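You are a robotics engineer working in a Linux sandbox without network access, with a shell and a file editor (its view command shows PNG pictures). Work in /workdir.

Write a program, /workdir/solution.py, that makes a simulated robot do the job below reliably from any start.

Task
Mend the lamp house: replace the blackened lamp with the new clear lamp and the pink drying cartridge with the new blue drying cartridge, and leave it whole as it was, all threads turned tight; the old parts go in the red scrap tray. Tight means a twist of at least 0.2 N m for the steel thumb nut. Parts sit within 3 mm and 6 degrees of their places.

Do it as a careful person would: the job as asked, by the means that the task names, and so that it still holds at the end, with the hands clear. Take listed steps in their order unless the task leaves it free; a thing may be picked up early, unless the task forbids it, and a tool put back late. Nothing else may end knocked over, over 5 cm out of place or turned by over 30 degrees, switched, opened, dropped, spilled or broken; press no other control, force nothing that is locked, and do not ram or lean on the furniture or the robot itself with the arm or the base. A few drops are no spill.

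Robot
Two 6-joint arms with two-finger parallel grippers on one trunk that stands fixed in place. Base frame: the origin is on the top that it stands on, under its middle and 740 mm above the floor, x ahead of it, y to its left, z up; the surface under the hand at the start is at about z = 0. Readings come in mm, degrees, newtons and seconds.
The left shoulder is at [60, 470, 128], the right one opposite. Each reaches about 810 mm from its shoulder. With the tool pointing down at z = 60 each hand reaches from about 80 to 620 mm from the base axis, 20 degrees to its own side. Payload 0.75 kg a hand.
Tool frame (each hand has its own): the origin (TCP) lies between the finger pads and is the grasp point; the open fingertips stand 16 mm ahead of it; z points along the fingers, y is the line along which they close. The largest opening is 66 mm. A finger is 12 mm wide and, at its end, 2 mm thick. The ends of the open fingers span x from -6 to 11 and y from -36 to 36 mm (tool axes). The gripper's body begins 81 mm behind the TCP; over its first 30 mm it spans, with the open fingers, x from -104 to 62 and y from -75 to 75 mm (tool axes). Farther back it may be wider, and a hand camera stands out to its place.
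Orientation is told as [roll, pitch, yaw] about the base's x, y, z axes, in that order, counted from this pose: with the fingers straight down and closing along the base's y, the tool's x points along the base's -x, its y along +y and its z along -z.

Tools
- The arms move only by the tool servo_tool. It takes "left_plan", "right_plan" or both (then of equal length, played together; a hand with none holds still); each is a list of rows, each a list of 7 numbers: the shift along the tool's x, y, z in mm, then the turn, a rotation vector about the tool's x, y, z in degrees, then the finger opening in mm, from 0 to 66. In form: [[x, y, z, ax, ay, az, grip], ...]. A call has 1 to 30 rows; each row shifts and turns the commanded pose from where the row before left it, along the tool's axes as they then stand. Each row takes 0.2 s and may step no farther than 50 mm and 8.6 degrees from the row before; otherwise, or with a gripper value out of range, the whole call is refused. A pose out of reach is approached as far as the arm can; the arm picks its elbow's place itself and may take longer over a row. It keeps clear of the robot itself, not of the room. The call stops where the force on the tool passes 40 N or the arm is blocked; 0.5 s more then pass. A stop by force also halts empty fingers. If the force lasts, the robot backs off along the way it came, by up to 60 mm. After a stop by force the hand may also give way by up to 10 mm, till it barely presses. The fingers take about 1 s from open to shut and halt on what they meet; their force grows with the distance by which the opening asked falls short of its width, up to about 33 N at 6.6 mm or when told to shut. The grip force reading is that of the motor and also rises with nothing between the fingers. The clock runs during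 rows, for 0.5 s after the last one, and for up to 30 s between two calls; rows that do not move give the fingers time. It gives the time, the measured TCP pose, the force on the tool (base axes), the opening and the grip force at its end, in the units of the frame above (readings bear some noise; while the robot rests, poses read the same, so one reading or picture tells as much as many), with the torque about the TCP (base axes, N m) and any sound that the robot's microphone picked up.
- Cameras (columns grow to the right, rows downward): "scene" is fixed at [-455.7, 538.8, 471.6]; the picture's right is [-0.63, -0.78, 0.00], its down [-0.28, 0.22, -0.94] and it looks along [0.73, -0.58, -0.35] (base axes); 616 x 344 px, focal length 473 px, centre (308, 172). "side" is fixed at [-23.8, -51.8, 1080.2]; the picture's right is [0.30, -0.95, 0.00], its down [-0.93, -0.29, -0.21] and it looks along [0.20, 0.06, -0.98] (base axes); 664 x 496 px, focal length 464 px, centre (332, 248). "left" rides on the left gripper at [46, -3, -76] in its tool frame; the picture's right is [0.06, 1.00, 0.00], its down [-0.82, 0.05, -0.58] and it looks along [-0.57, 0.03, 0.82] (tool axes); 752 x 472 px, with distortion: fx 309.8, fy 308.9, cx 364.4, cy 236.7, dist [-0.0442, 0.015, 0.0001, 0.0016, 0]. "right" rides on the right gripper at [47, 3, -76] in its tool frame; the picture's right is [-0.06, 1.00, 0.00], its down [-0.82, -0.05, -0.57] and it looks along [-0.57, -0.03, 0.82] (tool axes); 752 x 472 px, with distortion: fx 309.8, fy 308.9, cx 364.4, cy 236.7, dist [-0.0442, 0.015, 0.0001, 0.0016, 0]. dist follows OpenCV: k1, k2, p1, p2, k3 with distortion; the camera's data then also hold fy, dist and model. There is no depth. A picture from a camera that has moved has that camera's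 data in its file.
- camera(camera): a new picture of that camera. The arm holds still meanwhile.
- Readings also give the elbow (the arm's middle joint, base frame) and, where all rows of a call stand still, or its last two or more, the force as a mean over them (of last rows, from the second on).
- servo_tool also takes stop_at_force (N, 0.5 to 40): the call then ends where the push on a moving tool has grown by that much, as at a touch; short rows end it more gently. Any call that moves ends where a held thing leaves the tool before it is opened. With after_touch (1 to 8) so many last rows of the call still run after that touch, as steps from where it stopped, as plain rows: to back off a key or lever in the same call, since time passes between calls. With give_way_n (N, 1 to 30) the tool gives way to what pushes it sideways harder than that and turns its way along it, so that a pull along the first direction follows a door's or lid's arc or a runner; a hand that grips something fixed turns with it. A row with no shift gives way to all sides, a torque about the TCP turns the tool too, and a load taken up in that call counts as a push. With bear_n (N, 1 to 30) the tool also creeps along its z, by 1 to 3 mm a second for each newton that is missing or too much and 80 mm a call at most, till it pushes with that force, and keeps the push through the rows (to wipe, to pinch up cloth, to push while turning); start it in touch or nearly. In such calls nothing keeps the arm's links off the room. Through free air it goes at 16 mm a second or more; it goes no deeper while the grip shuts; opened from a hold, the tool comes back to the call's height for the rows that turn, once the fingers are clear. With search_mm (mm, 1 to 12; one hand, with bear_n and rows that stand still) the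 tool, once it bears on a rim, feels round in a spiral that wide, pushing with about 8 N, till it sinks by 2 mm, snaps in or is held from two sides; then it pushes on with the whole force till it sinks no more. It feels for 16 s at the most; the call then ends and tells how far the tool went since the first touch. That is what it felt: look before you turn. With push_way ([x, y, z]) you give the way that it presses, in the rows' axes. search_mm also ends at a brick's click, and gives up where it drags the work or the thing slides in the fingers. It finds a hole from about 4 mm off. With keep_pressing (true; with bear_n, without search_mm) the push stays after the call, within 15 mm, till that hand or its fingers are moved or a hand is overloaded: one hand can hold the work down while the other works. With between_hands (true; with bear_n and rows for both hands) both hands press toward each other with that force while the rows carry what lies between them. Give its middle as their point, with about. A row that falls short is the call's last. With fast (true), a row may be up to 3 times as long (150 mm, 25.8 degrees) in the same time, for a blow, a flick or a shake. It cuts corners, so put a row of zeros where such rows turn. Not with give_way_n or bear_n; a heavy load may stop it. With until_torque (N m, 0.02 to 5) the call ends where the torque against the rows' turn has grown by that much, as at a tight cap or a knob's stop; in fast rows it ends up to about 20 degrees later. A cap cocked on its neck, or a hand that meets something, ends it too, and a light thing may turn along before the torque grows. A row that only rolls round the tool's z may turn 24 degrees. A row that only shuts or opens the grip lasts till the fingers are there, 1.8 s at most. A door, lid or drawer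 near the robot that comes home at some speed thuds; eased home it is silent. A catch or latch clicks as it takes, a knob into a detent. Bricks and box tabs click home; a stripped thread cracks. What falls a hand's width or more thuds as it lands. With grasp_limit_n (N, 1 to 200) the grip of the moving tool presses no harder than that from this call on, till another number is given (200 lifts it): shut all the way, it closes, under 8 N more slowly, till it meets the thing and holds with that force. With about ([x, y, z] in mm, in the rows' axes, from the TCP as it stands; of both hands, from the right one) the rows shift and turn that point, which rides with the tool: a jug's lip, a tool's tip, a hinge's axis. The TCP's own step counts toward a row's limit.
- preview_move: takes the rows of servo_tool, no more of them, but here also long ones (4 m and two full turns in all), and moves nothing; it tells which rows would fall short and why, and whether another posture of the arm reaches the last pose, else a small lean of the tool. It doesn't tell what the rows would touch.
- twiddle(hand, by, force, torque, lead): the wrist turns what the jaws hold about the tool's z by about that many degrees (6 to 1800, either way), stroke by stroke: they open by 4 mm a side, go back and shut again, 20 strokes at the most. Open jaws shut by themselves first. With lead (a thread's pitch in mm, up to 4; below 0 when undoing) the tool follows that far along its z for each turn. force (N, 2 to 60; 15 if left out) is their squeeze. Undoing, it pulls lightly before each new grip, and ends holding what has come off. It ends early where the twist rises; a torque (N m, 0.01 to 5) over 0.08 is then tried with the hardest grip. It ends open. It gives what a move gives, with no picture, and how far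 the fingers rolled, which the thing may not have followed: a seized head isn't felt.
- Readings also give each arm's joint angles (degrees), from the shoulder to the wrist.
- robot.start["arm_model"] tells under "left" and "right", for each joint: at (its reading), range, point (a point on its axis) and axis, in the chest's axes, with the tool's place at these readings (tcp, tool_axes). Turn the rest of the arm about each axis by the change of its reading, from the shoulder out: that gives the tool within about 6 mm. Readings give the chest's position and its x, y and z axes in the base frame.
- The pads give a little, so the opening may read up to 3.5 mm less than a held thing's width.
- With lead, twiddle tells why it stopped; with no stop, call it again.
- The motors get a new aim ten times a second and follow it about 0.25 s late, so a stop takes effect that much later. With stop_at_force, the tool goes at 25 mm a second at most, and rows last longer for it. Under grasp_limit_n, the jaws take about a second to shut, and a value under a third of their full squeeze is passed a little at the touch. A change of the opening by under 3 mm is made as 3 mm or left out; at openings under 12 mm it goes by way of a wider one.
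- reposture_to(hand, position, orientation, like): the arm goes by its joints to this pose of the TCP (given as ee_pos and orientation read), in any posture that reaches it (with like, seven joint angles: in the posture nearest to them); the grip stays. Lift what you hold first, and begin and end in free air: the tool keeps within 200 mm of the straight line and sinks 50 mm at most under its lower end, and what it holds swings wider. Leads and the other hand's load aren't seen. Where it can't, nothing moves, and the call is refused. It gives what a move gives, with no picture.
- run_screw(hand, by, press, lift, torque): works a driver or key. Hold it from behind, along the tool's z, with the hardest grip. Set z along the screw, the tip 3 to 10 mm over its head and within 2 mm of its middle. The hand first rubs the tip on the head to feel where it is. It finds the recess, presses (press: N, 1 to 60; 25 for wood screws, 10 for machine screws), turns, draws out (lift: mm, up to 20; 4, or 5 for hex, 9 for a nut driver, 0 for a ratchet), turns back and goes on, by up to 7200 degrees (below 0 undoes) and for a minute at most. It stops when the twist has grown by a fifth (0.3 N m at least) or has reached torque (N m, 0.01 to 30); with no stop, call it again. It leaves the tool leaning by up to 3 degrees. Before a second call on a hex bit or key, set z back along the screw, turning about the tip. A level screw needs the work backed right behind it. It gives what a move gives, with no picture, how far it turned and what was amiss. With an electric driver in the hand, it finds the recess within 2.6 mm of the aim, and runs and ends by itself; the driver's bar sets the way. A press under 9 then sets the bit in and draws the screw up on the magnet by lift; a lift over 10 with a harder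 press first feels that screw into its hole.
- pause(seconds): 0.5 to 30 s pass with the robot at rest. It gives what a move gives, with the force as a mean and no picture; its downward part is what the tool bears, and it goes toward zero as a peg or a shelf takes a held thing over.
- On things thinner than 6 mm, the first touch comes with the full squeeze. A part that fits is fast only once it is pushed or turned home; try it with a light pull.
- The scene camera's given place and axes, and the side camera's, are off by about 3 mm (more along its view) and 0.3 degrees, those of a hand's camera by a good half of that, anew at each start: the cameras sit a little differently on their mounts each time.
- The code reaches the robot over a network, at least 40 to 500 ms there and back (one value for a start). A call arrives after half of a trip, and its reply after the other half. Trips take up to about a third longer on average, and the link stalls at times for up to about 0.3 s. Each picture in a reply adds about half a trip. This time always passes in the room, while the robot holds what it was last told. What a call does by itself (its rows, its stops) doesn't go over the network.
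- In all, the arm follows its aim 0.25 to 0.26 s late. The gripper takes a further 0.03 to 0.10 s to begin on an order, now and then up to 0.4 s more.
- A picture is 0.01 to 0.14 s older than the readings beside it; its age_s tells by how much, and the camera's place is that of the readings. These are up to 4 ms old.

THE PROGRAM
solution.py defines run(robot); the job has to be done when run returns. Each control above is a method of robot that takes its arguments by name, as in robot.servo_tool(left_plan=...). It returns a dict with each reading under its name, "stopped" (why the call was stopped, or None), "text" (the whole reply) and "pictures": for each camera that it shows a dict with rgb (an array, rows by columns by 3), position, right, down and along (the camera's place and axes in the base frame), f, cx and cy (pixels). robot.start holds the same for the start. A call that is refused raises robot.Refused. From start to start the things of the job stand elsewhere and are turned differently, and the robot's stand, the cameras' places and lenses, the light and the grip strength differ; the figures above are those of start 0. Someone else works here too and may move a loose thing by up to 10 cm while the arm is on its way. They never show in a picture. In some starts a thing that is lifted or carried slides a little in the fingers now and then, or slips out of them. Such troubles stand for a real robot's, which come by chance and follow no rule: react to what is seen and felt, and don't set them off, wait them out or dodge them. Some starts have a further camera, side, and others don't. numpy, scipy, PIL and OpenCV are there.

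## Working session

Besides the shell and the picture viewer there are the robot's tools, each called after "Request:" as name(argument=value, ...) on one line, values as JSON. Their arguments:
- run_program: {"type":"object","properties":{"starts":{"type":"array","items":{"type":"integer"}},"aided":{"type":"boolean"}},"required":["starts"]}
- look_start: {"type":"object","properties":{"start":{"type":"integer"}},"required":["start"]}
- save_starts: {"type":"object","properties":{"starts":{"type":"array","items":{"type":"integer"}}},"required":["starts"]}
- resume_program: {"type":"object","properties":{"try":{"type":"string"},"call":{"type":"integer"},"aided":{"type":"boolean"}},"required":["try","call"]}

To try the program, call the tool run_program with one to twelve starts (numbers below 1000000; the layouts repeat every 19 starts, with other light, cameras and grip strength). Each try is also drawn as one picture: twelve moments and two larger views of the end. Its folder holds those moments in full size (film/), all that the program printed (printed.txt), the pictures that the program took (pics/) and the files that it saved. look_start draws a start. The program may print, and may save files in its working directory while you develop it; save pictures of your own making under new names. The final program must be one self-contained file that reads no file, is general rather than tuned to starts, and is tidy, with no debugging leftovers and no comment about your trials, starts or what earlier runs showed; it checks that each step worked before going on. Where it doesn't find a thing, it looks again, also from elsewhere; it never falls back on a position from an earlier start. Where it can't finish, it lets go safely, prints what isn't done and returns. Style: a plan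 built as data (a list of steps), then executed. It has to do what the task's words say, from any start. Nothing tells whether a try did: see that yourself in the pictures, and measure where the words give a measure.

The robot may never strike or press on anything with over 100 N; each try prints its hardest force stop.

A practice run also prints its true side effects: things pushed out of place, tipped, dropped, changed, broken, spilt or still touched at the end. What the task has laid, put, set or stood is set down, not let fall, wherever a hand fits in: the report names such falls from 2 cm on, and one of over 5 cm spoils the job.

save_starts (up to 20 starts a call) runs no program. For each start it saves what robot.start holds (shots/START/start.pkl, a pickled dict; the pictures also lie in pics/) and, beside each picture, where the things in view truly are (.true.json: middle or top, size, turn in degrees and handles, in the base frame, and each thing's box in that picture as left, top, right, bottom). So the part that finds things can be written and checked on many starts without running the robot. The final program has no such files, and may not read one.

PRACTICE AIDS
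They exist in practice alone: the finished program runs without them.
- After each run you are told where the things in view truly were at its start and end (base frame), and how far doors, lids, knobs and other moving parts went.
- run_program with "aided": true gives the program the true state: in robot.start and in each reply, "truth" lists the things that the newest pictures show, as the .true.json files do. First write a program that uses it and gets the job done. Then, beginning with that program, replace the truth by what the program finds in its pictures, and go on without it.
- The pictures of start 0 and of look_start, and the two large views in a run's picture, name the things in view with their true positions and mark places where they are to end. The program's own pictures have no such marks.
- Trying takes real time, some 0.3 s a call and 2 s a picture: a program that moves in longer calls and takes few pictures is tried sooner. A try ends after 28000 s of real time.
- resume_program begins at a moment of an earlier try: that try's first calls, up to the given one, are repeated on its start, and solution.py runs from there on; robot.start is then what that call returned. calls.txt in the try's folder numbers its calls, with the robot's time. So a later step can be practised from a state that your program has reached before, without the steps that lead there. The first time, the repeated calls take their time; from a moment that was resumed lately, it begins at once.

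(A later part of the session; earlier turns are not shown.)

```bash
cd /workdir && cat > nl.sh <<'E'
# nl.sh run fromstep : nut strokes with the house place
d=$(ls -d runs/$1*); sed -n "/STEP ${2:-14}/,\$p" $d/log.txt | grep "stroke\|tug\|HITCH\|refit lamp\|STEP\|searched" | sed 's/refit lamp house fit/H/; s/  */ /g; s/\[ /[/g; s/^\[\([0-9]*\)|[0-9]*\]/\1/; s/ p\[[^]]*\]//; s/M\[.*, /M/' | awk '/ H /{h=$0; sub(/.*@/,"@",h); next} {print $0, h; h=""}' | cut -c1-100
E
bash nl.sh $(ls runs | tail -1) 14
```

```text
431 STEP 14 put on and tighten a thumb nut cpu 1 wall 0 
456 first stroke 329.37 -1.63 w24.2 F[0.6 -3.3 5.1] M0.11]  @[194.3 125.9 -1.1]
457 tug 0.21 w24.2 F[1. -4.5 -8.6] M0.05]  
468 stroke 329.43 0.68 w25.0 F[0.7 -1.8 3.4] M0.08]  @[192.7 127.3 0.2]
475 stroke 328.79 1.59 w25.0 F[2.4 -2.9 -0.5] M0.13]  @[192.9 127.1 0.3]
487 stroke 329.15 2.51 w25.0 F[0.1 -3.7 1.9] M0.13]  @[192.6 127.9 0.4]
497 stroke 329.52 3.42 w25.0 F[0.7 -5.4 2.4] M0.09]  @[192.6 129.3 0.1]
504 stroke 329.35 4.34 w25.0 F[2. -4.1 1.1] M0.08]  @[192.6 129.4 0.2]
514 stroke 204.13 5.25 w25.0 F[0.4 0.4 0.1] M-0.29]  @[192.3 130. 0.4]
520 stroke 2.31 5.82 w25.0 F[1.2 0.6 -0.1] M-0.27]  @[192.3 128.1 0.2]
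522 STEP 15 put on and tighten a thumb nut cpu 8 wall 161 
546 first stroke 327.45 -1.41 w24.2 F[0.7 -5.1 5.2] M0.12]  @[193.1 129.6 -1. ]
547 tug 0.00 w24.2 F[-1.1 -1.9 -5.4] M0.09]  
558 stroke 329.23 -0.57 w24.2 F[2.8 -5.2 3. ] M0.1]  @[193.6 129.5 -1.7]
569 stroke 329.68 0.34 w24.2 F[1.2 -2.5 2.1] M0.09]  @[194.4 130.9 -1.3]
583 stroke 329.67 1.26 w24.6 F[2.6 -4.3 2.8] M0.08]  @[195.1 131.4 -1.6]
594 stroke 329.29 2.17 w24.6 F[0. -0.6 3.4] M0.09]  @[195.4 131.9 -0.8]
602 stroke 329.08 3.09 w24.2 F[0.3 0.7 3.4] M0.06]  @[195.4 132. -1.5]
612 stroke 231.39 4.00 w24.6 F[0.1 0.7 -0.3] M-0.24]  @[195.5 131.9 -1.6]
618 stroke 1.44 4.64 w24.6 F[1.3 -0.7 0.9] M-0.24]  @[194.1 130.1 -1.1]
635 stroke -329.58 0.68 w24.2 F[3.1 -2.4 3. ] M-0.09]  @[194.6 131.2 1.1]
643 stroke -329.25 0.33 w24.2 F[1. -3.6 5.6] M-0.09]  @[194.5 131.3 1.2]
651 stroke -329.48 0.88 w24.2 F[2.2 -2.8 -3.3] M-0.1]  @[194.6 131.2 1. ]
658 stroke -329.11 0.70 w24.2 F[4.3 -6.8 -4.2] M-0.08]  @[194.7 131.2 1.1]
666 stroke -329.14 1.22 w24.2 F[2.6 -3.9 -3.2] M-0.11]  @[194.5 131.4 1.2]
667 tug 1.22 w24.2 F[3. -4.8 -7.4] M-0.08]  
677 stroke -329.49 1.55 w24.2 F[1.9 -4.2 -7.1] M-0.02]  @[194.6 131.4 1.1]
678 tug 1.65 w24.2 F[0.6 -4. -7.9] M-0.02]  
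689 stroke -329.43 8.35 w24.6 F[0.2 -0.6 -3.9] M-0.03]  @[195.1 131.9 1.3]
690 tug 25.28 w24.6 F[0. -1. -3.9] M-0.05]  
692 HITCH a thumb nut jams before it is down 
709 first stroke 327.70 -2.71 w24.6 F[2.4 -4.1 6.2] M0.11]  @[195.8 132.5 -0.6]
710 tug 0.30 w24.6 F[2.2 -3.5 -6. ] M-0.01]  
722 stroke 328.97 -0.57 w24.2 F[2.8 -5.4 2.5] M0.1]  @[195.6 134.6 -0.6]
731 stroke 329.37 0.35 w24.2 F[-0.3 1.3 -0.3] M0.09]  @[196.2 136.2 -0.6]
742 stroke 329.50 1.26 w24.2 F[1.5 -3.6 -0.3] M0.08]  @[197.7 138.2 -0.4]
753 stroke 329.52 2.18 w24.2 F[1. -3.6 0.6] M0.09]  @[198.3 139.7 -0.4]
764 stroke 329.12 3.09 w24.2 F[1. -1. -0.8] M0.06]  @[199.5 140.9 -0.4]
775 stroke 197.38 4.01 w24.6 F[-0.3 0.2 -0.7] M-0.14]  @[201.4 143.6 -0.8]
782 stroke 1.28 4.55 w24.6 F[1.2 -1.3 1.9] M-0.2]  @[201.3 143.8 -0.2]
792 stroke -329.28 0.43 w24.6 F[0.1 -1.3 6. ] M-0.12]  @[200.4 143.1 -0. ]
799 stroke -329.26 1.07 w24.2 F[1.6 -5.8 0.5] M-0.09]  @[200.2 142.9 -0.3]
806 stroke -329.11 0.85 w25.0 F[0.8 -2.8 4.6] M-0.12]  @[200.2 143.2 -0.4]
815 stroke -329.38 1.57 w25.0 F[4.7 -4.9 -6.2] M-0.09]  @[200.2 143. -0.3]
823 HITCH the left arm was stopped: stopped in row 3 (left hand): the force on the tool passed its l
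832 stroke 329.04 0.90 w24.6 F[0.4 -0.1 0.2] M0.08]  @[201.6 145. -0.6]
843 stroke 329.31 1.81 w24.6 F[1.6 -2.2 0.6] M0.09]  @[202.1 146.4 -0.8]
856 stroke 329.32 2.73 w24.6 F[2.5 -5.1 2.3] M0.11]  @[203.1 147.6 -1.1]
868 stroke 328.91 3.64 w24.2 F[0.9 -1.7 1.2] M0.0]  @[203.7 148.8 -1.1]
878 stroke 2.11 4.56 w24.2 F[1.6 -1.5 1.8] M-0.38]  @[205.6 149.3 -0.6]
890 stroke -329.59 0.68 w24.2 F[3.2 -2.4 -0.4] M-0.09]  @[203.1 149.9 -0.3]
897 stroke -329.26 1.08 w24.2 F[2.6 -5. 0.7] M-0.07]  @[203.2 150.5 -0.4]
903 stroke -329.57 0.97 w24.2 F[1.5 -2.8 1.9] M-0.08]  @[203.4 151.3 -0.5]
909 stroke -328.98 1.54 w24.2 F[2.8 -2.5 -3.8] M-0.1]  @[203.5 151.2 -0.5]
922 stroke -329.53 1.15 w24.2 F[3.4 -4.8 -7.2] M-0.03]  @[204.1 153.8 -0.2]
923 tug 1.25 w24.2 F[3. -3.6 -8.1] M-0.05]  
935 stroke -329.53 1.48 w24.2 F[2.1 -3.5 -4.8] M-0.07]  @[204.5 156.4 -0.3]
936 tug 1.48 w24.2 F[2. -3.2 -8.1] M-0.08]  
951 stroke -329.47 11.53 w24.2 F[0.5 -0.8 -5.1] M-0.06]  @[205.2 159.3 -0.5]
952 tug 26.87 w24.2 F[0.5 -0.6 -4.5] M-0.06]  
954 HITCH a thumb nut jams before it is down 
971 first stroke 328.71 -3.15 w24.6 F[1.5 -3.3 2.2] M0.14]  @[206. 162.5 -0.8]
972 tug 0.42 w24.6 F[-0.6 -1.6 -5.3] M0.02]  
986 stroke 329.66 0.44 w24.2 F[3.5 -3.7 3. ] M0.09]  @[207.1 163.6 -0.9]
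996 stroke 329.38 1.35 w24.2 F[2.4 -2.1 6.3] M0.07]  @[206.9 163.3 -0.8]
1004 stroke 329.65 2.27 w24.2 F[2.2 -0.2 5.8] M0.09]  @[207.1 163.4 -0.7]
1011 stroke 328.91 3.18 w24.2 F[5.6 -4. 1.3] M0.12]  @[207.1 163.6 -0.9]
1017 stroke 328.87 4.10 w24.2 F[3. -2.1 2.4] M0.11]  @[207.1 163.9 -0.7]
1024 stroke 329.20 5.01 w25.0 F[5.8 -5.1 -0.5] M0.11]  @[206.9 163.7 -0.8]
1032 stroke 187.25 5.92 w24.6 F[0.5 0.4 0. ] M-0.3]  @[207.1 163.5 -0.9]
1043 stroke 4.38 6.44 w24.2 F[1.9 -0.8 2.2] M-0.25]  @[208.3 163.2 0.7]
1045 STEP 16 put the lamp house back cpu 44 wall 1272 
1045 STEP 17 take the hands clear cpu 44 wall 1272 
```

```bash
cd /workdir && wc -l src/*
```

```text
   80 src/a_geom.py
  449 src/b_vision.py
  269 src/c_kin.py
  204 src/d_things.py
  322 src/e_room.py
  211 src/f_eyes.py
  440 src/g_job.py
 1975 total
```

```bash
cd /workdir && cat src/g_job.py
```

```text
# ------------------------------------------------------------------ the job

class Mender:
    TRIES = 6

    def __init__(self, robot):
        self.arms = [Arm(robot, side) for side in ("left", "right")]
        self.room = Room(self.arms)
        self.eyes = Eyes(robot, self.room)
        self.hand, self.clicks = None, 0

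    def steps(self):
        room, eyes = self.room, self.eyes
        nuts = list(zip(room.nuts, NUT_SEATS))
        return [("raise the hands", eyes.wake),
                ("find the things", eyes.survey),
                *[(f"calibrate the {arm.side} arm", eyes.tune, arm) for arm in self.arms],
                ("bring the lamp house within reach", self.fetch_house),
                *[("take off a thumb nut", self.set_aside, nut) for nut, _ in nuts],
                ("take off the hood", self.set_aside, room.hood),
                ("tell the lamp from the cartridge", self.inspect),
                ("put the blackened lamp in the tray", self.scrap, room.old_lamp),
                ("fit the clear lamp", self.fit, room.new_lamp, LAMP_SEAT),
                ("put the pink cartridge in the tray", self.scrap, room.old_cartridge),
                ("fit the blue cartridge", self.fit, room.new_cartridge, CARTRIDGE_SEAT),
                ("put on the hood", self.fit, room.hood, HOOD_SEAT),
                *[("put on and tighten a thumb nut", self.fit, nut, seat) for nut, seat in nuts],
                ("put the lamp house back", self.return_house),
                ("take the hands clear", self.clear)]

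    # ---- steps

    def fetch_house(self):
        room = self.room
        self.hand = min(self.arms, key=lambda arm: np.linalg.norm(arm.kin.shoulder - room.house.middle)
                        - 0.2 * np.linalg.norm(arm.kin.shoulder - room.tray.middle))

    def return_house(self):
        pass

    def set_aside(self, part):
        room = self.room
        side = np.sign(self.hand.home[1, 3])

        def costs(spots):
            crowding = sum(np.clip(1 - np.linalg.norm(spots - thing.middle, axis=1) / 260, 0, 1) * weight
                           for thing, weight in ((room.new_lamp, 12), (room.new_cartridge, 12), (room.house, 6)) if thing.known)
            reach = np.linalg.norm(spots - self.hand.kin.shoulder, axis=1)
            return (np.linalg.norm(spots - room.house.middle, axis=1) / 60 + crowding + np.clip((reach - 480) / 20, 0, 9)
                    + np.clip((270 - reach) / 20, 0, 9) + np.clip((160 - side * spots[:, 1]) / 60, 0, 5))

        kept = [site.T[:3, 3] for site in room.table_sites(room.hood, costs, 1)[:1] if part is not room.hood]
        self.bring(part, lambda: room.table_sites(
            part, lambda spots: costs(spots) + sum(9 * (np.linalg.norm(spots - p, axis=1) < 130) for p in kept), 60),
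            lambda: part.host is None)

    def inspect(self):
        """The closed house looks the same from both ends; the open one tells which end is which."""
        room, arm, house = self.room, self.hand, self.room.house
        poses, postures = room.vantages(arm, house.T[:3, 3] + Z * 45, 125)
        self.eyes.travel(arm, poses[np.argmin(np.abs(postures - arm.posture).max(1) + 1000 * poses[:, 2, 2])])
        view = arm.look()
        room.prepare([view], house)
        half = flat(0, 0, 180)
        fits = [seek_shape(view, room.whole(house), T, (5, 5, 2, 0.7, 0.7, 3), 14, True) for T in (house.T, house.T @ half)]
        pink = [view.classes["pink"][tuple(np.round(view.project(carry(fit.T @ CARTRIDGE_SEAT, Z * 48))).astype(int)[::-1])]
                for fit in fits]
        scores = [fit.share + 0.2 * p for fit, p in zip(fits, pink)]
        log("inspect", *fits, pink)
        if max(scores) < 0.5 or abs(scores[0] - scores[1]) < 0.08:
            raise Hitch("the inside of the lamp house is not clear to see")
        house.put(fits[int(np.argmax(scores))].T)
        if scores[1] > scores[0]:
            room.hood.put(room.hood.T @ half)

    def scrap(self, part):
        self.bring(part, lambda: self.room.tray_sites(part), lambda: part.floor > 0)

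    def fit(self, part, seat):
        self.bring(part, lambda: [self.room.house_site(part, seat)], lambda: part.host is self.room.house)
        if part in self.room.nuts:
            self.tighten(part)
        elif part is not self.room.hood:
            self.press_home(part)

    def clear(self):
        self.eyes.travel(self.arms[0], self.arms[0].home)

    # ---- carrying

    def bring(self, part, goals, arrived):
        """Carry a part to one of the goals, with regrasps on the table where they are needed."""
        room, eyes = self.room, self.eyes
        for _ in range(5):
            if not part.known:
                eyes.hunt(part)
            if arrived():
                return
            eyes.refresh()
            held = (part.host, part.grasp) if isinstance(part.host, Arm) else None
            sites = goals()
            hop = room.plan(part, sites, self.hand, held) if sites else None
            if hop is None:
                thing = room.house if held or part.host else part
                arm, view = eyes.look_at(thing.middle, 150)
                if view:
                    room.refit_round(thing, eyes.check(arm, thing, 30, view))
                raise Hitch(f"there is no way to carry the {part.name} there")
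            room.troubles.append((part, hop.arm, hop.grasp))
            if not held:
                self.pick(hop.arm, part, hop.grasp, hop.start)
            self.place(hop.arm, part, hop.site, hop.end @ inv(hop.grasp.T))
            room.troubles.pop()
        raise Hitch(f"the {part.name} does not get there")

    def pick(self, arm, part, grasp, tool):
        room, eyes = self.room, self.eyes
        seated = part.host is room.house
        screwed = seated and part in room.nuts
        watched = room.house if seated else part
        hold = inv(part.T) @ (self.over_nut(part.T, self.sweep(part.T)[1]) if screwed else tool)
        lift = room.house_site(part, part.local).lift if seated else 45.0
        arm.grip, part.grasp = grasp.opening, grasp
        self.approach(arm, part, lambda: part.T @ hold, 40 if part in room.nuts else room.BACK_OFF)
        if screwed:
            held = self.unscrew(part)
        else:
            self.close_in(arm, watched, lambda: part.T @ hold)
            held = self.grip(arm, part)
        part.put(held, arm)
        part.floor, part.not_at = 0.0, []
        start = arm.T
        if seated and not part.stands:
            self.pull(arm, part)
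        arm.go(shifted(start, Z * lift), 12)
        eyes.in_hand(arm, part)

    def approach(self, arm, part, goal, back):
        """Come up to a part along the fingers, with two looks on the way."""
        watched = part.host or part
        self.eyes.travel(arm, goal() @ pose(-back * Z))
        self.room.refit_round(watched, self.eyes.check(arm, watched, 26))
        _, room, free = self.room.clearance(arm, [goal() @ pose(-Z * d) for d in (0, 12, 24)], arm.grip, without=[part])
        log("approach", room.min(), free.min())
        if room.min() < -3 or free.min() < -2.5:
            raise Hitch(f"there is no room to take the {part.name} this way")
        arm.settle(goal() @ pose(-24 * Z), 1.5, height=4, tries=3)
        self.eyes.check(arm, watched)

    def close_in(self, arm, watched, goal, within=1.2, point=(0, 0, 0)):
        """Go to a pose that depends on a thing's place, and look again until the two agree."""
        doubt = (2.5, 2.5, 1.5, 0.7, 0.7, 2)
        for _ in range(3):
            arm.settle(goal(), 0.7 * within, point, 1.2, pace=8)
            if self.room.carried_by(arm):
                self.room.refit(watched, arm.look(), 8, doubt, count=60)
            else:
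                self.eyes.check(arm, watched, 10, doubt=doubt)
            miss = carry(goal(), point) - carry(arm.T, point)
            log("miss", miss)
            if np.hypot(*miss[:2]) < within and abs(miss[2]) < 2:
                break

    def work(self, arm, end, forces, point, done=lambda: False):
        """Move straight up or down toward a pose, with the next force whenever the hand gets no further."""
        way, forces = Z * np.sign(end[2, 3] - arm.T[2, 3]), list(forces)

        def left():
            return (carry(end, point) - carry(arm.T, point)) @ way

        while forces and left() > 1 and not done():
            before = left()
            arm.push(shifted(end, -way * max(before - 3.2, 0)), way * forces[0], point)
            log("work", forces[0], left(), arm)
            if arm.stopped:
                break
            if before - left() < 1.1:
                forces.pop(0)
        return left()

    def pull(self, arm, part):
        start = arm.T
        self.work(arm, shifted(start, Z * 15), (5, 9, 12, 15, 18, 22, 26, 30), part.local[:3, 3])
        arm.go(shifted(start, Z * 30), 5, free=False)
        log("pulled", arm.T[2, 3] - start[2, 3], arm)

    def grip(self, arm, part):
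        """Shut the fingers on a part, and tell the pose that it takes between them."""
        grasp = part.grasp
        seen, meant, height = inv(arm.T) @ part.T, inv(grasp.T), carry(grasp.T, Z * 10)[2]
        arm.jaws(0)
        log("grip", part.name, arm.width)
        if not grasp.width - 4.5 < arm.width < grasp.width + 4:
            self.let_go(arm, grasp.opening)
            if part.host and seek_shape(arm.look(), part.shape, part.T, (3, 3, 3, 1, 1, 1), 14).share < 0.4:
                part.lose()
            raise Hitch(f"the fingers missed the {part.name}")
        axis = unit(seen[:3, 2] * (1, 0, 1) + meant[:3, 2] * Y)
        return pose(carry(seen, Z * height) * (1, 0, 1) - axis * height, swing(meant[:3, 2], axis) @ meant[:3, :3])

    def let_go(self, arm, opening, back=Room.BACK_OFF):
        arm.jaws(opening)
        arm.go(arm.T @ pose((0, 0, -back)), 10)

    def place(self, arm, part, site, target):
        room, eyes = self.room, self.eyes
        support = site.host or (room.tray if site.floor else None)
        if site.host and part in room.nuts:
            target = self.over_nut(site.T, self.sweep(site.T)[0]) @ inv(part.grasp.T)
        local = inv(support.T) @ target if support else target

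        def above(height):
            return shifted(support.T @ local if support else local, Z * height) @ inv(part.local)

        if site.host and part is room.hood:
            self.peek(arm, part, above(site.lift))
        eyes.travel(arm, above(site.lift))
        view = eyes.in_hand(arm, part)
        if support and part is not room.hood:
            eyes.check(arm, support, 24, view)
        for other in room.things:
            if site.floor and other.floor and other.known:
                eyes.check(arm, other, 30, view)
        if site.host:
            return self.mount(arm, part, inv(support.T) @ site.T, above)
        arm.settle(above(4), 2.0, part.local[:3, 3], 2.5, pace=10, tries=4)
        arm.go(above(-1), 3, free=False)
        height = arm.T[2, 3] - above(0)[2, 3]
        log("set down", part.name, height, arm)
        if height > 7:
            room.taken.append(part.middle * (1, 1, 0))
            arm.go(above(site.lift), 12)
            raise Hitch(f"something is in the way of the {part.name}")
        part.put(part.T)
        part.floor = site.floor
        arm.jaws(0, 1.5)
        self.let_go(arm, part.grasp.opening, room.BACK_OFF if part not in room.nuts else 45)
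        if not site.floor:
            eyes.check(arm, part)

    # ---- putting parts on the lamp house

    def peek(self, arm, part, over):
        """The hood in the hand hides what is below it, so look at the lamp house from beside it."""
        poses = np.array([over @ pose((0, way * 75, 0)) for way in (-1, 1)])
        _, room, free = self.room.clearance(arm, poses, arm.width, part)
        self.eyes.travel(arm, poses[np.argmax(np.minimum(room, free))])
        self.eyes.check(arm, self.room.house, 24, self.eyes.in_hand(arm, part))

    def mount(self, arm, part, seat, above):
        room, eyes = self.room, self.eyes
        depth, forces = {room.hood: (12, (2, 4)), room.new_lamp: (11, (3, 7)),
                         room.new_cartridge: (13.7, (3, 8, 13, 18))}.get(part, (9, (2,)))
        point = carry(part.local, Z * (63 if part is room.hood else 0))
        if part is room.hood:
            arm.settle(above(depth + 3), 0.5, point, pace=8, tries=10)
        else:
            arm.settle(above(depth + 20), 1.5, point, 4, tries=3)
            eyes.check(arm, room.house, 10, eyes.in_hand(arm, part))
            self.close_in(arm, room.house, lambda: above(depth + 4), 0.8, point)
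        log("mark", "mount")
        self.clicks = self.heard()
        left = self.work(arm, above(-3), forces, point) - 3
        if part in room.nuts:
            return self.start_thread(part, seat)
        if left > 4:
            arm.bear(-Z, 8, search_mm=5)
            sunk = "sank" in arm.text
            log("searched", arm.stopped)
            arm.relax()
            left = self.work(arm, pose(np.r_[arm.T[:2, 3], above(-3)[2, 3]], arm.T[:3, :3]), forces, point) - 3
            if left > depth - (2 if sunk else 5):
                arm.go(above(depth + 25), 8)
                raise Hitch(f"the {part.name} does not go in")
        arm.push(arm.T, 0 * Z)
        part.put(seat, room.house)
        self.let_go(arm, part.grasp.opening)
        eyes.check(arm, room.house)

    def heard(self):
        return sum(arm.clicks for arm in self.arms)

    def press_home(self, part):
        """Press a part into its socket with the shut fingertips: the lamp till it clicks, the cartridge to its stop."""
        room, eyes, arm, tip = self.room, self.eyes, self.hand, np.array([3.4, 0, 16.1])
        clicks = part is room.new_lamp
        if clicks and self.heard() > self.clicks:
            return
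        arm.grip = 0.0
        grasp = Grasp(pose(Z * part.high[2], DOWN) @ pose(-tip), 0, 0)
        hold = inv(part.T) @ room.access(arm, part, grasp, [Site(part.T)])[1][0]

        def over(height):
            return shifted(part.T @ hold, Z * height)

        eyes.travel(arm, over(45))
        eyes.check(arm, room.house, 26)
        self.close_in(arm, room.house, lambda: over(12), 1.5, tip)
        left = self.work(arm, over(-8), (4, 11, 17, 23, 29, 35), tip,
                         lambda: self.heard() > self.clicks if clicks else arm.force[2] > 29) - 8
        arm.push(arm.T, 0 * Z)
        arm.go(over(45), 10)
        log("pressed", left, self.heard() - self.clicks)
        if left < -6:
            part.lose()
            raise Hitch(f"the {part.name} is not in its socket")
        if left > 5.5 or (clicks and self.heard() == self.clicks):
            raise Hitch(f"the {part.name} is not home")

    # ---- the thumb nuts

    def over_nut(self, T, spin):
        """The tool's pose for a nut at T, with the last joint at the given angle."""
        grasp = self.room.nuts[0].grasps[0].T
        return self.hand.spun(T @ pose(Z * grasp[2, 3], DOWN), spin) @ pose(-X * grasp[0, 3])

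    def sweep(self, T):
        """The widest range of the last joint through which the hand can turn a nut at T."""
        spins = np.arange(-165, 166, 15)
        _, _, free = self.room.clearance(self.hand, [self.over_nut(T, spin) for spin in spins], 34, without=[self.room.house])
        runs = [(a, b) for a, b in product(range(len(spins)), repeat=2) if a + 4 <= b and (free[a:b + 1] > 0).all()]
        if not runs:
            raise Hitch("there is no room to turn a thumb nut")
        return spins[list(max(runs, key=lambda run: run[1] - run[0]))]

    def unscrew(self, nut):
        """Undo a nut stroke by stroke; in the later strokes a light pull lifts it as soon as it is free."""
        arm, house = self.hand, self.room.house
        low, high = self.sweep(nut.T)
        for _ in range(int(10 * 360 / (high - low))):
            self.close_in(arm, house, lambda: self.over_nut(nut.T, high), 1.3)
            held, before = self.grip(arm, nut), arm.T[2, 3]
            if nut.local[2, 3] - NUT_SEATS[0][2, 3] < 3.5:
                turned = arm.roll(low - high, (high - low) / 360)
            else:
                turned = arm.roll(low - high, rest=7, bear_n=2, push_way=[0, 0, -1])
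            log("stroke", turned, arm.T[2, 3] - before, arm)
            if arm.T[2, 3] - before > 1.6 or nut.local[2, 3] > 100.6:
                arm.bear(Z, 3, 10)
                log("tug", arm.T[2, 3] - before, arm)
            if arm.T[2, 3] - before > 4:
                return held
            nut.local = shifted(nut.local, Z * min(-turned / 360, 102 - nut.local[2, 3]))
            arm.jaws(nut.grasp.opening - 2)
            arm.roll(high - arm.q[5])
        self.let_go(arm, nut.grasp.opening, 40)
        raise Hitch("a thumb nut does not come off")

    def start_thread(self, nut, seat):
        """Turn a nut onto its stud, and let go of it only when a light pull shows that the thread holds."""
        arm, house = self.hand, self.room.house
        start = arm.T
        if self.room.troubles.count((nut, arm, nut.grasp)) > 2:
            arm.bear(-Z, 3, search_mm=4)
            log("searched", arm.stopped)
        turned = arm.roll(self.sweep(house.T @ seat)[1] - arm.q[5], bear_n=3, until_torque=TIGHT)
        log("first stroke", turned, arm.T[2, 3] - start[2, 3], arm)
        cocked, before = bool(arm.stopped), arm.T[2, 3]
        if cocked:
            arm.roll(-turned - 10, rest=3, bear_n=2, push_way=[0, 0, -1])
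        else:
            arm.bear(Z, 3, 10)
        log("tug", arm.T[2, 3] - before, arm)
        if cocked or arm.T[2, 3] - before > 3.5:
            arm.go(shifted(arm.T, Z * 25), 6)
            raise Hitch("a thumb nut does not take the thread")
        nut.put(shifted(seat, Z * (6 - turned / 360)), house)

    def tighten(self, nut):
        """Turn a nut down stroke by stroke till the twist stops it, and a short turn in a new grip stops too."""
        arm, house, turns, stops = self.hand, self.room.house, 102 - nut.local[2, 3], 0
        low, high = self.sweep(nut.T)
        if gap(arm.T, self.over_nut(nut.T, low))[0] > 12:
            arm.grip = nut.grasp.opening
            self.approach(arm, nut, lambda: self.over_nut(nut.T, low), 40)
        while stops < 2 and turns < 9:
            angle, pace = (32, 3) if stops else (high - low, 22 if turns + (high - low) / 360 < 5.6 else 10)
            first = np.clip(arm.q[5], low, high - angle)
            arm.jaws(nut.grasp.opening - 2)
            arm.roll(first - arm.q[5])
            self.close_in(arm, house, lambda: self.over_nut(nut.T, first), 1.3)
            self.grip(arm, nut)
            turned = arm.roll(angle, -angle / 360, 2, pace, until_torque=TIGHT)
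            log("stroke", turned, turns, arm)
            turns, stops = turns + turned / 360, (stops + 1) * bool(arm.stopped)
            nut.put(pose(np.r_[nut.local[:2, 3], max(102 - turns, 96)]), house)
        self.let_go(arm, nut.grasp.opening, 40)
        if turns < 5:
            self.pick(arm, nut, nut.grasp, None)
            raise Hitch("a thumb nut jams before it is down")
        if stops < 2:
            raise Hitch("a thumb nut does not get tight")

    # ---- running the plan

    def recover(self):
        """After a hitch, take note of a part that has slipped out of a hand, and find what is in doubt."""
        for arm in self.arms:
            for part in self.room.carried_by(arm):
                arm.jaws(0)
                if arm.width < part.grasp.width - 7:
                    part.lose()
                    arm.jaws(40)
        for thing in self.room.things:
            if thing.doubted:
                thing.doubted = False
                self.eyes.hunt(thing)

    def attempt(self, name, action, *arguments):
        for tried in range(self.TRIES):
            try:
                if tried:
                    self.recover()
                action(*arguments)
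                return True
            except Hitch as hitch:
                print(f"{name}: {hitch}")
                log("HITCH", hitch)
        return False

    def let_go_of_all(self):
        for arm in self.arms:
            for part in self.room.carried_by(arm):
                self.bring(part, lambda: self.room.table_sites(
                    part, lambda spots: np.linalg.norm(spots - part.middle, axis=1) / 100, 60), lambda: part.host is None)
        self.clear()


def run(robot):
    mender = Mender(robot)
    steps = mender.steps()
    while steps and mender.attempt(*steps[0]):
        steps.pop(0)
    if steps:
        mender.attempt("let go safely", mender.let_go_of_all)
        print("Not done: " + "; ".join(name for name, *_ in steps) + ".")
    else:
        print("The lamp house is mended.")
```

```bash
cd /workdir && cat src/a_geom.py src/c_kin.py
```

```text
from functools import cached_property, lru_cache
from itertools import product

import cv2
import numpy as np
from scipy.optimize import least_squares
from scipy.spatial import ConvexHull
from scipy.spatial.transform import Rotation

DOWN = np.diag([-1.0, 1.0, -1.0])
X, Y, Z = np.eye(3)


def unit(v):
    v = np.asarray(v, float)
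    return v / (np.linalg.norm(v, axis=-1, keepdims=True) + 1e-12)


def turn(vector):
    """Rotation matrix of a rotation vector in degrees."""
    return cv2.Rodrigues(np.radians(np.asarray(vector, float)))[0]


def turn_of(R):
    return Rotation.from_matrix(R).as_rotvec(degrees=True)


def pose(p=(0, 0, 0), R=np.eye(3)):
    T = np.eye(4)
    T[:3, :3], T[:3, 3] = R, p
    return T


def flat(x, y, yaw=0.0, z=0.0):
    return pose((x, y, z), turn(Z * yaw))


def inv(T):
    return pose(-T[:3, :3].T @ T[:3, 3], T[:3, :3].T)


def carry(T, points):
    return np.asarray(points, float) @ T[:3, :3].T + T[:3, 3]


def shifted(T, by):
    return pose(T[:3, 3] + np.asarray(by, float), T[:3, :3])


def heading(v):
    return float(np.degrees(np.arctan2(v[1], v[0])))


def wrap(angle):
    return (angle + 180.0) % 360.0 - 180.0


def angle_between(a, b):
    return float(np.degrees(np.arccos(np.clip(unit(a) @ unit(b), -1, 1))))


def swing(a, b):
    """The least rotation that takes the direction a to b."""
    return turn(unit(np.cross(a, b)) * angle_between(a, b))


def gap(A, B):
    """Distance in mm and angle in degrees between two poses."""
    return (float(np.linalg.norm(A[:3, 3] - B[:3, 3])),
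            float(np.linalg.norm(turn_of(A[:3, :3].T @ B[:3, :3]))))


def between(A, B, t):
    R = A[:3, :3] @ turn(t * turn_of(A[:3, :3].T @ B[:3, :3]))
    return pose(A[:3, 3] + t * (B[:3, 3] - A[:3, 3]), R)


def squared(R):
    u, _, v = np.linalg.svd(R)
    return u @ v


# ------------------------------------------------------------------ the arms

PAD = 3.0


def signed_angle(a, b, axis):
    def dot(u, v):
        return (u * v).sum(-1)
    return np.degrees(np.arctan2(dot(np.cross(a, b), axis), dot(a, b) - dot(a, axis) * dot(b, axis)))


class Kinematics:
    """Waist, shoulder, elbow and ball wrist, with sizes and ranges from the arm's model."""

    JOINTS = [0, 1, 3, 4, 5, 6]

    def __init__(self, model, chest):
        points = carry(chest, np.array(model["point"], float)[self.JOINTS])
        axes = np.array(model["axis"], float)[self.JOINTS] @ chest[:3, :3].T
        tool = chest @ pose(model["tcp"], squared(np.array(model["tool_axes"], float).T))
        self.shoulder, elbow, wrist = points[[1, 2, 4]]
        self.upper, self.fore = np.linalg.norm(elbow - self.shoulder), np.linalg.norm(wrist - elbow)
        self.hand = np.linalg.norm(tool[:3, 3] - wrist)
        pitch, fore = np.cross(Z, wrist - self.shoulder), wrist - elbow
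        ways = [Z, pitch, pitch, fore, np.cross(fore, tool[:3, 2]), tool[:3, 2]]
        signs = np.sign((axes * ways).sum(1))[:, None]
        travel = (np.array(model["range"], float) - np.array(model["at"], float)[:, None])[self.JOINTS]
        self.range = np.sort(self.solve(tool[None])[0].T + signs * travel, axis=1)

    def solve(self, T):
        """Joint angles, elbows and wrists for a stack of poses."""
        wrist = T[:, :3, 3] - self.hand * T[:, :3, 2]
        way = wrist - self.shoulder
        span = np.linalg.norm(way, axis=1)
        ahead = unit(way * [1, 1, 0])
        pitch = np.cross(Z, ahead)
        lift = np.arccos(np.clip((self.upper ** 2 + span ** 2 - self.fore ** 2) / (2 * self.upper * span), -1, 1))
        lean = (np.arccos(way[:, 2] / span) - lift)[:, None]
        upper = np.sin(lean) * ahead + np.cos(lean) * Z
        elbow = self.shoulder + self.upper * upper
        fore, tool_z = unit(wrist - elbow), T[:, :3, 2]
        hinge = unit(np.cross(fore, tool_z))
        angles = np.stack([np.degrees(np.arctan2(ahead[:, 1], ahead[:, 0])), np.degrees(lean[:, 0]),
                           signed_angle(upper, fore, pitch), signed_angle(pitch, hinge, fore),
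                           signed_angle(fore, tool_z, hinge), signed_angle(hinge, T[:, :3, 1], tool_z)], 1)
        return angles, elbow, wrist

    def angles(self, T):
        return self.solve(T[None])[0][0]

    def forward(self, q):
        R = turn(Z * q[0]) @ turn(Y * q[1])
        p = self.shoulder + self.upper * R[:, 2]
        R = R @ turn(Y * q[2])
        p = p + self.fore * R[:, 2]
        R = R @ turn(Z * q[3]) @ turn(Y * q[4]) @ turn(Z * q[5])
        return pose(p + self.hand * R[:, 2], R)

    def leg(self, qa, qb, pace=35.0):
        """Poses on the straight way between two postures, a row apart; the last joint never passes its ends."""
        a, b = (self.forward(np.r_[q[:5], 0]) for q in (qa, qb))
        distance, angle = gap(a, b)
        n = int(np.ceil(max(distance / pace, (angle + abs(qb[5] - qa[5])) / 8.0, 1e-6)))
        return [between(a, b, t) @ pose(R=turn(Z * (qa[5] + t * (qb[5] - qa[5])))) for t in (np.arange(n) + 1) / n]

    def bent(self, q, errors):
        """The true joint angles: the readings, plus their offsets, plus the sag under gravity."""
        fore = np.sin(np.radians(q[1] + q[2]))
        lever = np.sin(np.radians(q[1])) + fore
        return q + errors[:6] + np.array([0, errors[6] * lever, errors[7] * fore, 0, 0, 0])


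def finger_shape(width):
    """The outlines of both fingers in the tool's frame."""
    shape = Shape(1.0)
    for side in (-1, 1):
        def at(x, out, z):
            return x, side * (width / 2 + out), z
        shape.line(at(7.3, 0, 16.1), at(-0.5, 0, 16.1), (0, -side, 1), "dark")
        shape.line(at(-2.2, 0.15, 14.1), at(-15.9, 3.9, -23.9), (-1, -side, 0), "dark")
        shape.line(at(8.7, 3.1, 14.1), at(13.3, 13.0, -8.9), (1, 0, 1), "dark")
    return shape


def finger_hulls(width):
    """Convex bodies that cover each finger, in the tool's frame."""
    blade = [(8.3, 0, 16.1), (-1.5, 0, 16.1), (8.3, 2.3, 16.1), (19.5, 5, -40), (19.5, 26, -40),
             (-27, 7, -55), (-27, 30, -55)]
    root = [(21, 5, -32), (21, 40, -32), (21, 5, -62), (21, 40, -62), (-10, 7, -60), (-10, 40, -60)]
    return [(np.array(hull, float) + (0, width / 2, 0)) * (1, side, 1) for hull in (blade, root) for side in (-1, 1)]


def hand_spheres(width):
    """Centres and radii, with a margin, of spheres that cover the fingers and the hand."""
    rows = []
    for z in (15, 10, 4, -4, -14, -26, -40, -58, -74):
        back = min(16 - z, 56)
        inner, outer = 1 + 0.09 * back, 1.5 + (0.42 * back if z > -30 else 38)
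        rows += [(x, side * (width / 2 + y), z, 1 + 0.06 * back) for side in (-1, 1) for y in (inner, outer)
                 for x in (-1 - 0.36 * back, 3, 7.5 + 0.2 * back)]
    rows += [(x, y, -93, 19) for x in (-23, 0, 23) for y in np.linspace(-63, 63, 7)]
    rows += [(54, 0, -86, 19), (-84, 0, -122, 32), (-52, 0, -122, 32), (-95, 12, -111, 17), (-95, -12, -111, 17)]
    return np.array(rows + [(0, 0, z, 47) for z in (-130, -165, -200)], float)


class Hitch(Exception):
    """Something went otherwise than planned, and the step has to look again."""


class Arm:
    """One arm. Its poses are true ones: the readings corrected by the calibration."""

    FRICTION = np.array([0.2, 0.42, 0.28, 0.03, 0.05, 0.25])
    STIFFNESS = np.array([85, 190, 230, 43, 80, 20])

    def __init__(self, robot, side):
        start = robot.start
        self.robot, self.side = robot, side
        chest = pose(start["chest position"], np.array(start["chest axes"], float).T)
        self.kin = Kinematics(start["arm_model"][side], chest)
        self.errors, self.clicks = np.zeros(8), 0
        self.take(start)
        self.aim, self.grip = self.read, self.width
        self.told_mount = self.mount = inv(self.read) @ View(start["pictures"][side]).T
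        self.home = pose(self.kin.shoulder + (210, 0, 180), DOWN)

    def take(self, reply):
        R = Rotation.from_euler("xyz", reply[self.side + "_orientation"], degrees=True).as_matrix()
        self.read = pose(reply[self.side + "_ee_pos"], R @ DOWN)
        self.width = reply[self.side + "_gripper_width"]
        self.force = np.array(reply[self.side + "_force"], float)
        self.stopped, self.text = reply.get("stopped"), reply.get("text", "")
        self.clicks += any("heard" in line and ("click" in line or "snap" in line) for line in self.text.splitlines())

    @property
    def q(self):
        return self.kin.angles(self.read)

    @property
    def posture(self):
        return self.kin.bent(self.q, self.errors)

    @property
    def T(self):
        return self.kin.forward(self.posture)

    def readings_for(self, posture):
        return 2 * posture - self.kin.bent(posture, self.errors)

    def reach(self, poses):
        """Postures, elbows, wrists, and the degrees left to the nearest limit (below 0: out of reach)."""
        q, elbow, wrist = self.kin.solve(np.reshape(poses, (-1, 4, 4)))
        told = q - self.errors[:6]
        limits = np.minimum(told - self.kin.range[:, 0], self.kin.range[:, 1] - told).min(1) - 4
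        stretch = np.minimum(q[:, 2], told[:, 2]) - 13
        return q, elbow, wrist, np.minimum.reduce([limits, stretch, told[:, 4] - 14, 110 - np.abs(told[:, 3])])

    def spun(self, T, spin):
        """The pose T, rolled till the last joint stands at the given angle."""
        return T @ pose(R=turn(Z * (spin + self.errors[5] - self.kin.angles(T)[5])))

    def bodies(self):
        _, elbow, wrist, _ = self.reach(self.T)
        links = ((self.kin.shoulder, elbow[0], 45), (elbow[0], wrist[0], 42), (wrist[0], self.T[:3, 3], 55))
        return [(Shape().rod(0, 0, 0, np.linalg.norm(b - a), radius), pose(a, swing(Z, b - a))) for a, b, radius in links]

    def play(self, aims, **options):
        """Run through commanded poses, one row each."""
        for first in range(0, len(aims), 30):
            chain = [self.aim] + aims[first:first + 30]
            steps = [inv(a) @ b for a, b in zip(chain, chain[1:])]
            rows = [[float(v) for v in (*step[:3, 3], *turn_of(step[:3, :3]), self.grip)] for step in steps]
            try:
                self.take(self.robot.servo_tool(**{self.side + "_plan": rows}, **options))
            except self.robot.Refused as refusal:
                raise Hitch(f"a move was refused: {refusal}") from refusal
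            self.aim = chain[-1]
            if self.stopped or "bear_n" in options:
                self.aim = self.read
            if self.stopped:
                break

    def drive(self, goals, lean, pace, free=True, **options):
        """Go through joint readings, the last one overshot by lean to overcome the joints' friction."""
        aims = [self.aim]
        for q in goals[:-1] + [goals[-1] + lean]:
            aims += self.kin.leg(self.kin.angles(aims[-1]), q, pace)
        self.play(aims[1:] + aims[-1:] * 2, **options)
        if free:
            if self.stopped:
                raise Hitch(f"the {self.side} arm was stopped: {self.stopped}")
            aim = self.kin.angles(self.aim)
            aim += 0.75 * (self.q + lean - aim) * (np.abs(lean) > 0.9 * self.FRICTION)
            self.aim = self.kin.forward(np.clip(aim, self.q - 1.5 * self.FRICTION, self.q + 1.5 * self.FRICTION))

    def follow(self, postures, pace=30.0, **options):
        goals = [self.readings_for(q) for q in postures]
        way = goals[-1] - (goals[-2] if len(goals) > 1 else self.q)
        self.drive(goals, np.clip(way / 0.3, -1, 1) * self.FRICTION, pace, **options)

    def go(self, goal, pace=20.0, **options):
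        """Move straight to a true pose."""
        q, _, _, room = self.reach(goal)
        if room[0] < -4:
            raise Hitch(f"a pose is out of the {self.side} arm's reach")
        self.follow(q, pace, **options)

    def settle(self, goal, within=0.7, point=(0, 0, 0), height=1.5, pace=20.0, tries=8):
        """Bring a point of the tool to where it would be in the goal pose, in spite of the joints' friction."""
        self.go(goal, pace)
        target = self.readings_for(self.kin.angles(goal))
        for tried in range(tries):
            miss = carry(goal, point) - carry(self.T, point)
            slack = 1.0 if tried < tries / 2 else 1.4
            if np.hypot(*miss[:2]) < within * slack and abs(miss[2]) < height * slack and gap(goal, self.T)[1] < 1.2:
                return
            way = target - self.q
            move = np.abs(way) > 0.07 * np.array([1, 1, 1, 1.8, 1.8, 3])
            self.drive([np.where(move, target, self.kin.angles(self.aim))], np.sign(way) * self.FRICTION * move, pace)

    def jaws(self, width, force=200):
        self.grip = float(width)
        self.play([self.aim] * 4, grasp_limit_n=force)

    def roll(self, angle, rise=0.0, rest=1, pace=22, **options):
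        """Turn what lies between the middles of the pads about the tool's z, and tell how far the wrist went."""
        before, n = self.q[5], max(int(np.ceil(abs(angle) / pace)), 1)
        aims = [shifted(self.aim, Z * rise * t) @ pose(PAD * X, turn(Z * angle * t)) @ pose(-PAD * X) for t in (np.arange(n) + 1) / n]
        self.play(aims + aims[-1:] * rest, **options)
        return self.q[5] - before

    def push(self, goal, force, point=(0, 0, 0), pace=4.0):
        """Go to a pose against a force at a point of the tool. Each soft joint gets its share, so the push is straight."""
        q = self.readings_for(self.kin.angles(goal))
        moves = np.array([carry(self.kin.forward(q + e), point) - carry(self.kin.forward(q - e), point) for e in np.eye(6)])
        bend = np.degrees(moves @ force / 2000 / np.radians(1) / self.STIFFNESS)
        self.drive([q], bend + np.clip((bend + q - self.q) / 0.3, -1, 1) * self.FRICTION, pace, False)

    def relax(self):
        """Take the strain off a hand that bears on something: a stop at a touch makes its pose the commanded one."""
        self.play([shifted(self.aim, -Z * step) for step in (2, 4, 6, 8)], stop_at_force=1)

    def bear(self, way, force, rows=8, **options):
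        """Push along a direction of the base frame, creeping on for as long as the work yields."""
        self.play([self.aim] * rows, bear_n=force, push_way=[float(v) for v in self.read[:3, :3].T @ self.told(way)], **options)

    def told(self, way):
        """A true direction as the readings have it."""
        return unit(self.kin.forward(self.readings_for(self.kin.angles(shifted(self.T, way))))[:3, 3]
                    - self.kin.forward(self.readings_for(self.posture))[:3, 3])

    def look(self):
        """A picture from the hand, placed by the calibration, with the fingers masked."""
        view = View(self.robot.camera(camera=self.side)["pictures"][self.side])
        view.T = self.T @ self.mount
        for hull in finger_hulls(self.width):
            view.hide(carry(self.T, hull), 3)
        return view

    def find_fingers(self):
        """Learn how the camera sits on its mount from where it sees the fingers."""
        view = View(self.robot.camera(camera=self.side)["pictures"][self.side])
        view.T = self.told_mount
        fit = seek_shape(view, finger_shape(self.width), np.eye(4), (2, 2, 2, 0.05, 0.05, 0.05), 18)
        if fit.share > 0.8:
            self.mount = inv(fit.T) @ self.told_mount
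        return fit.share > 0.8
```

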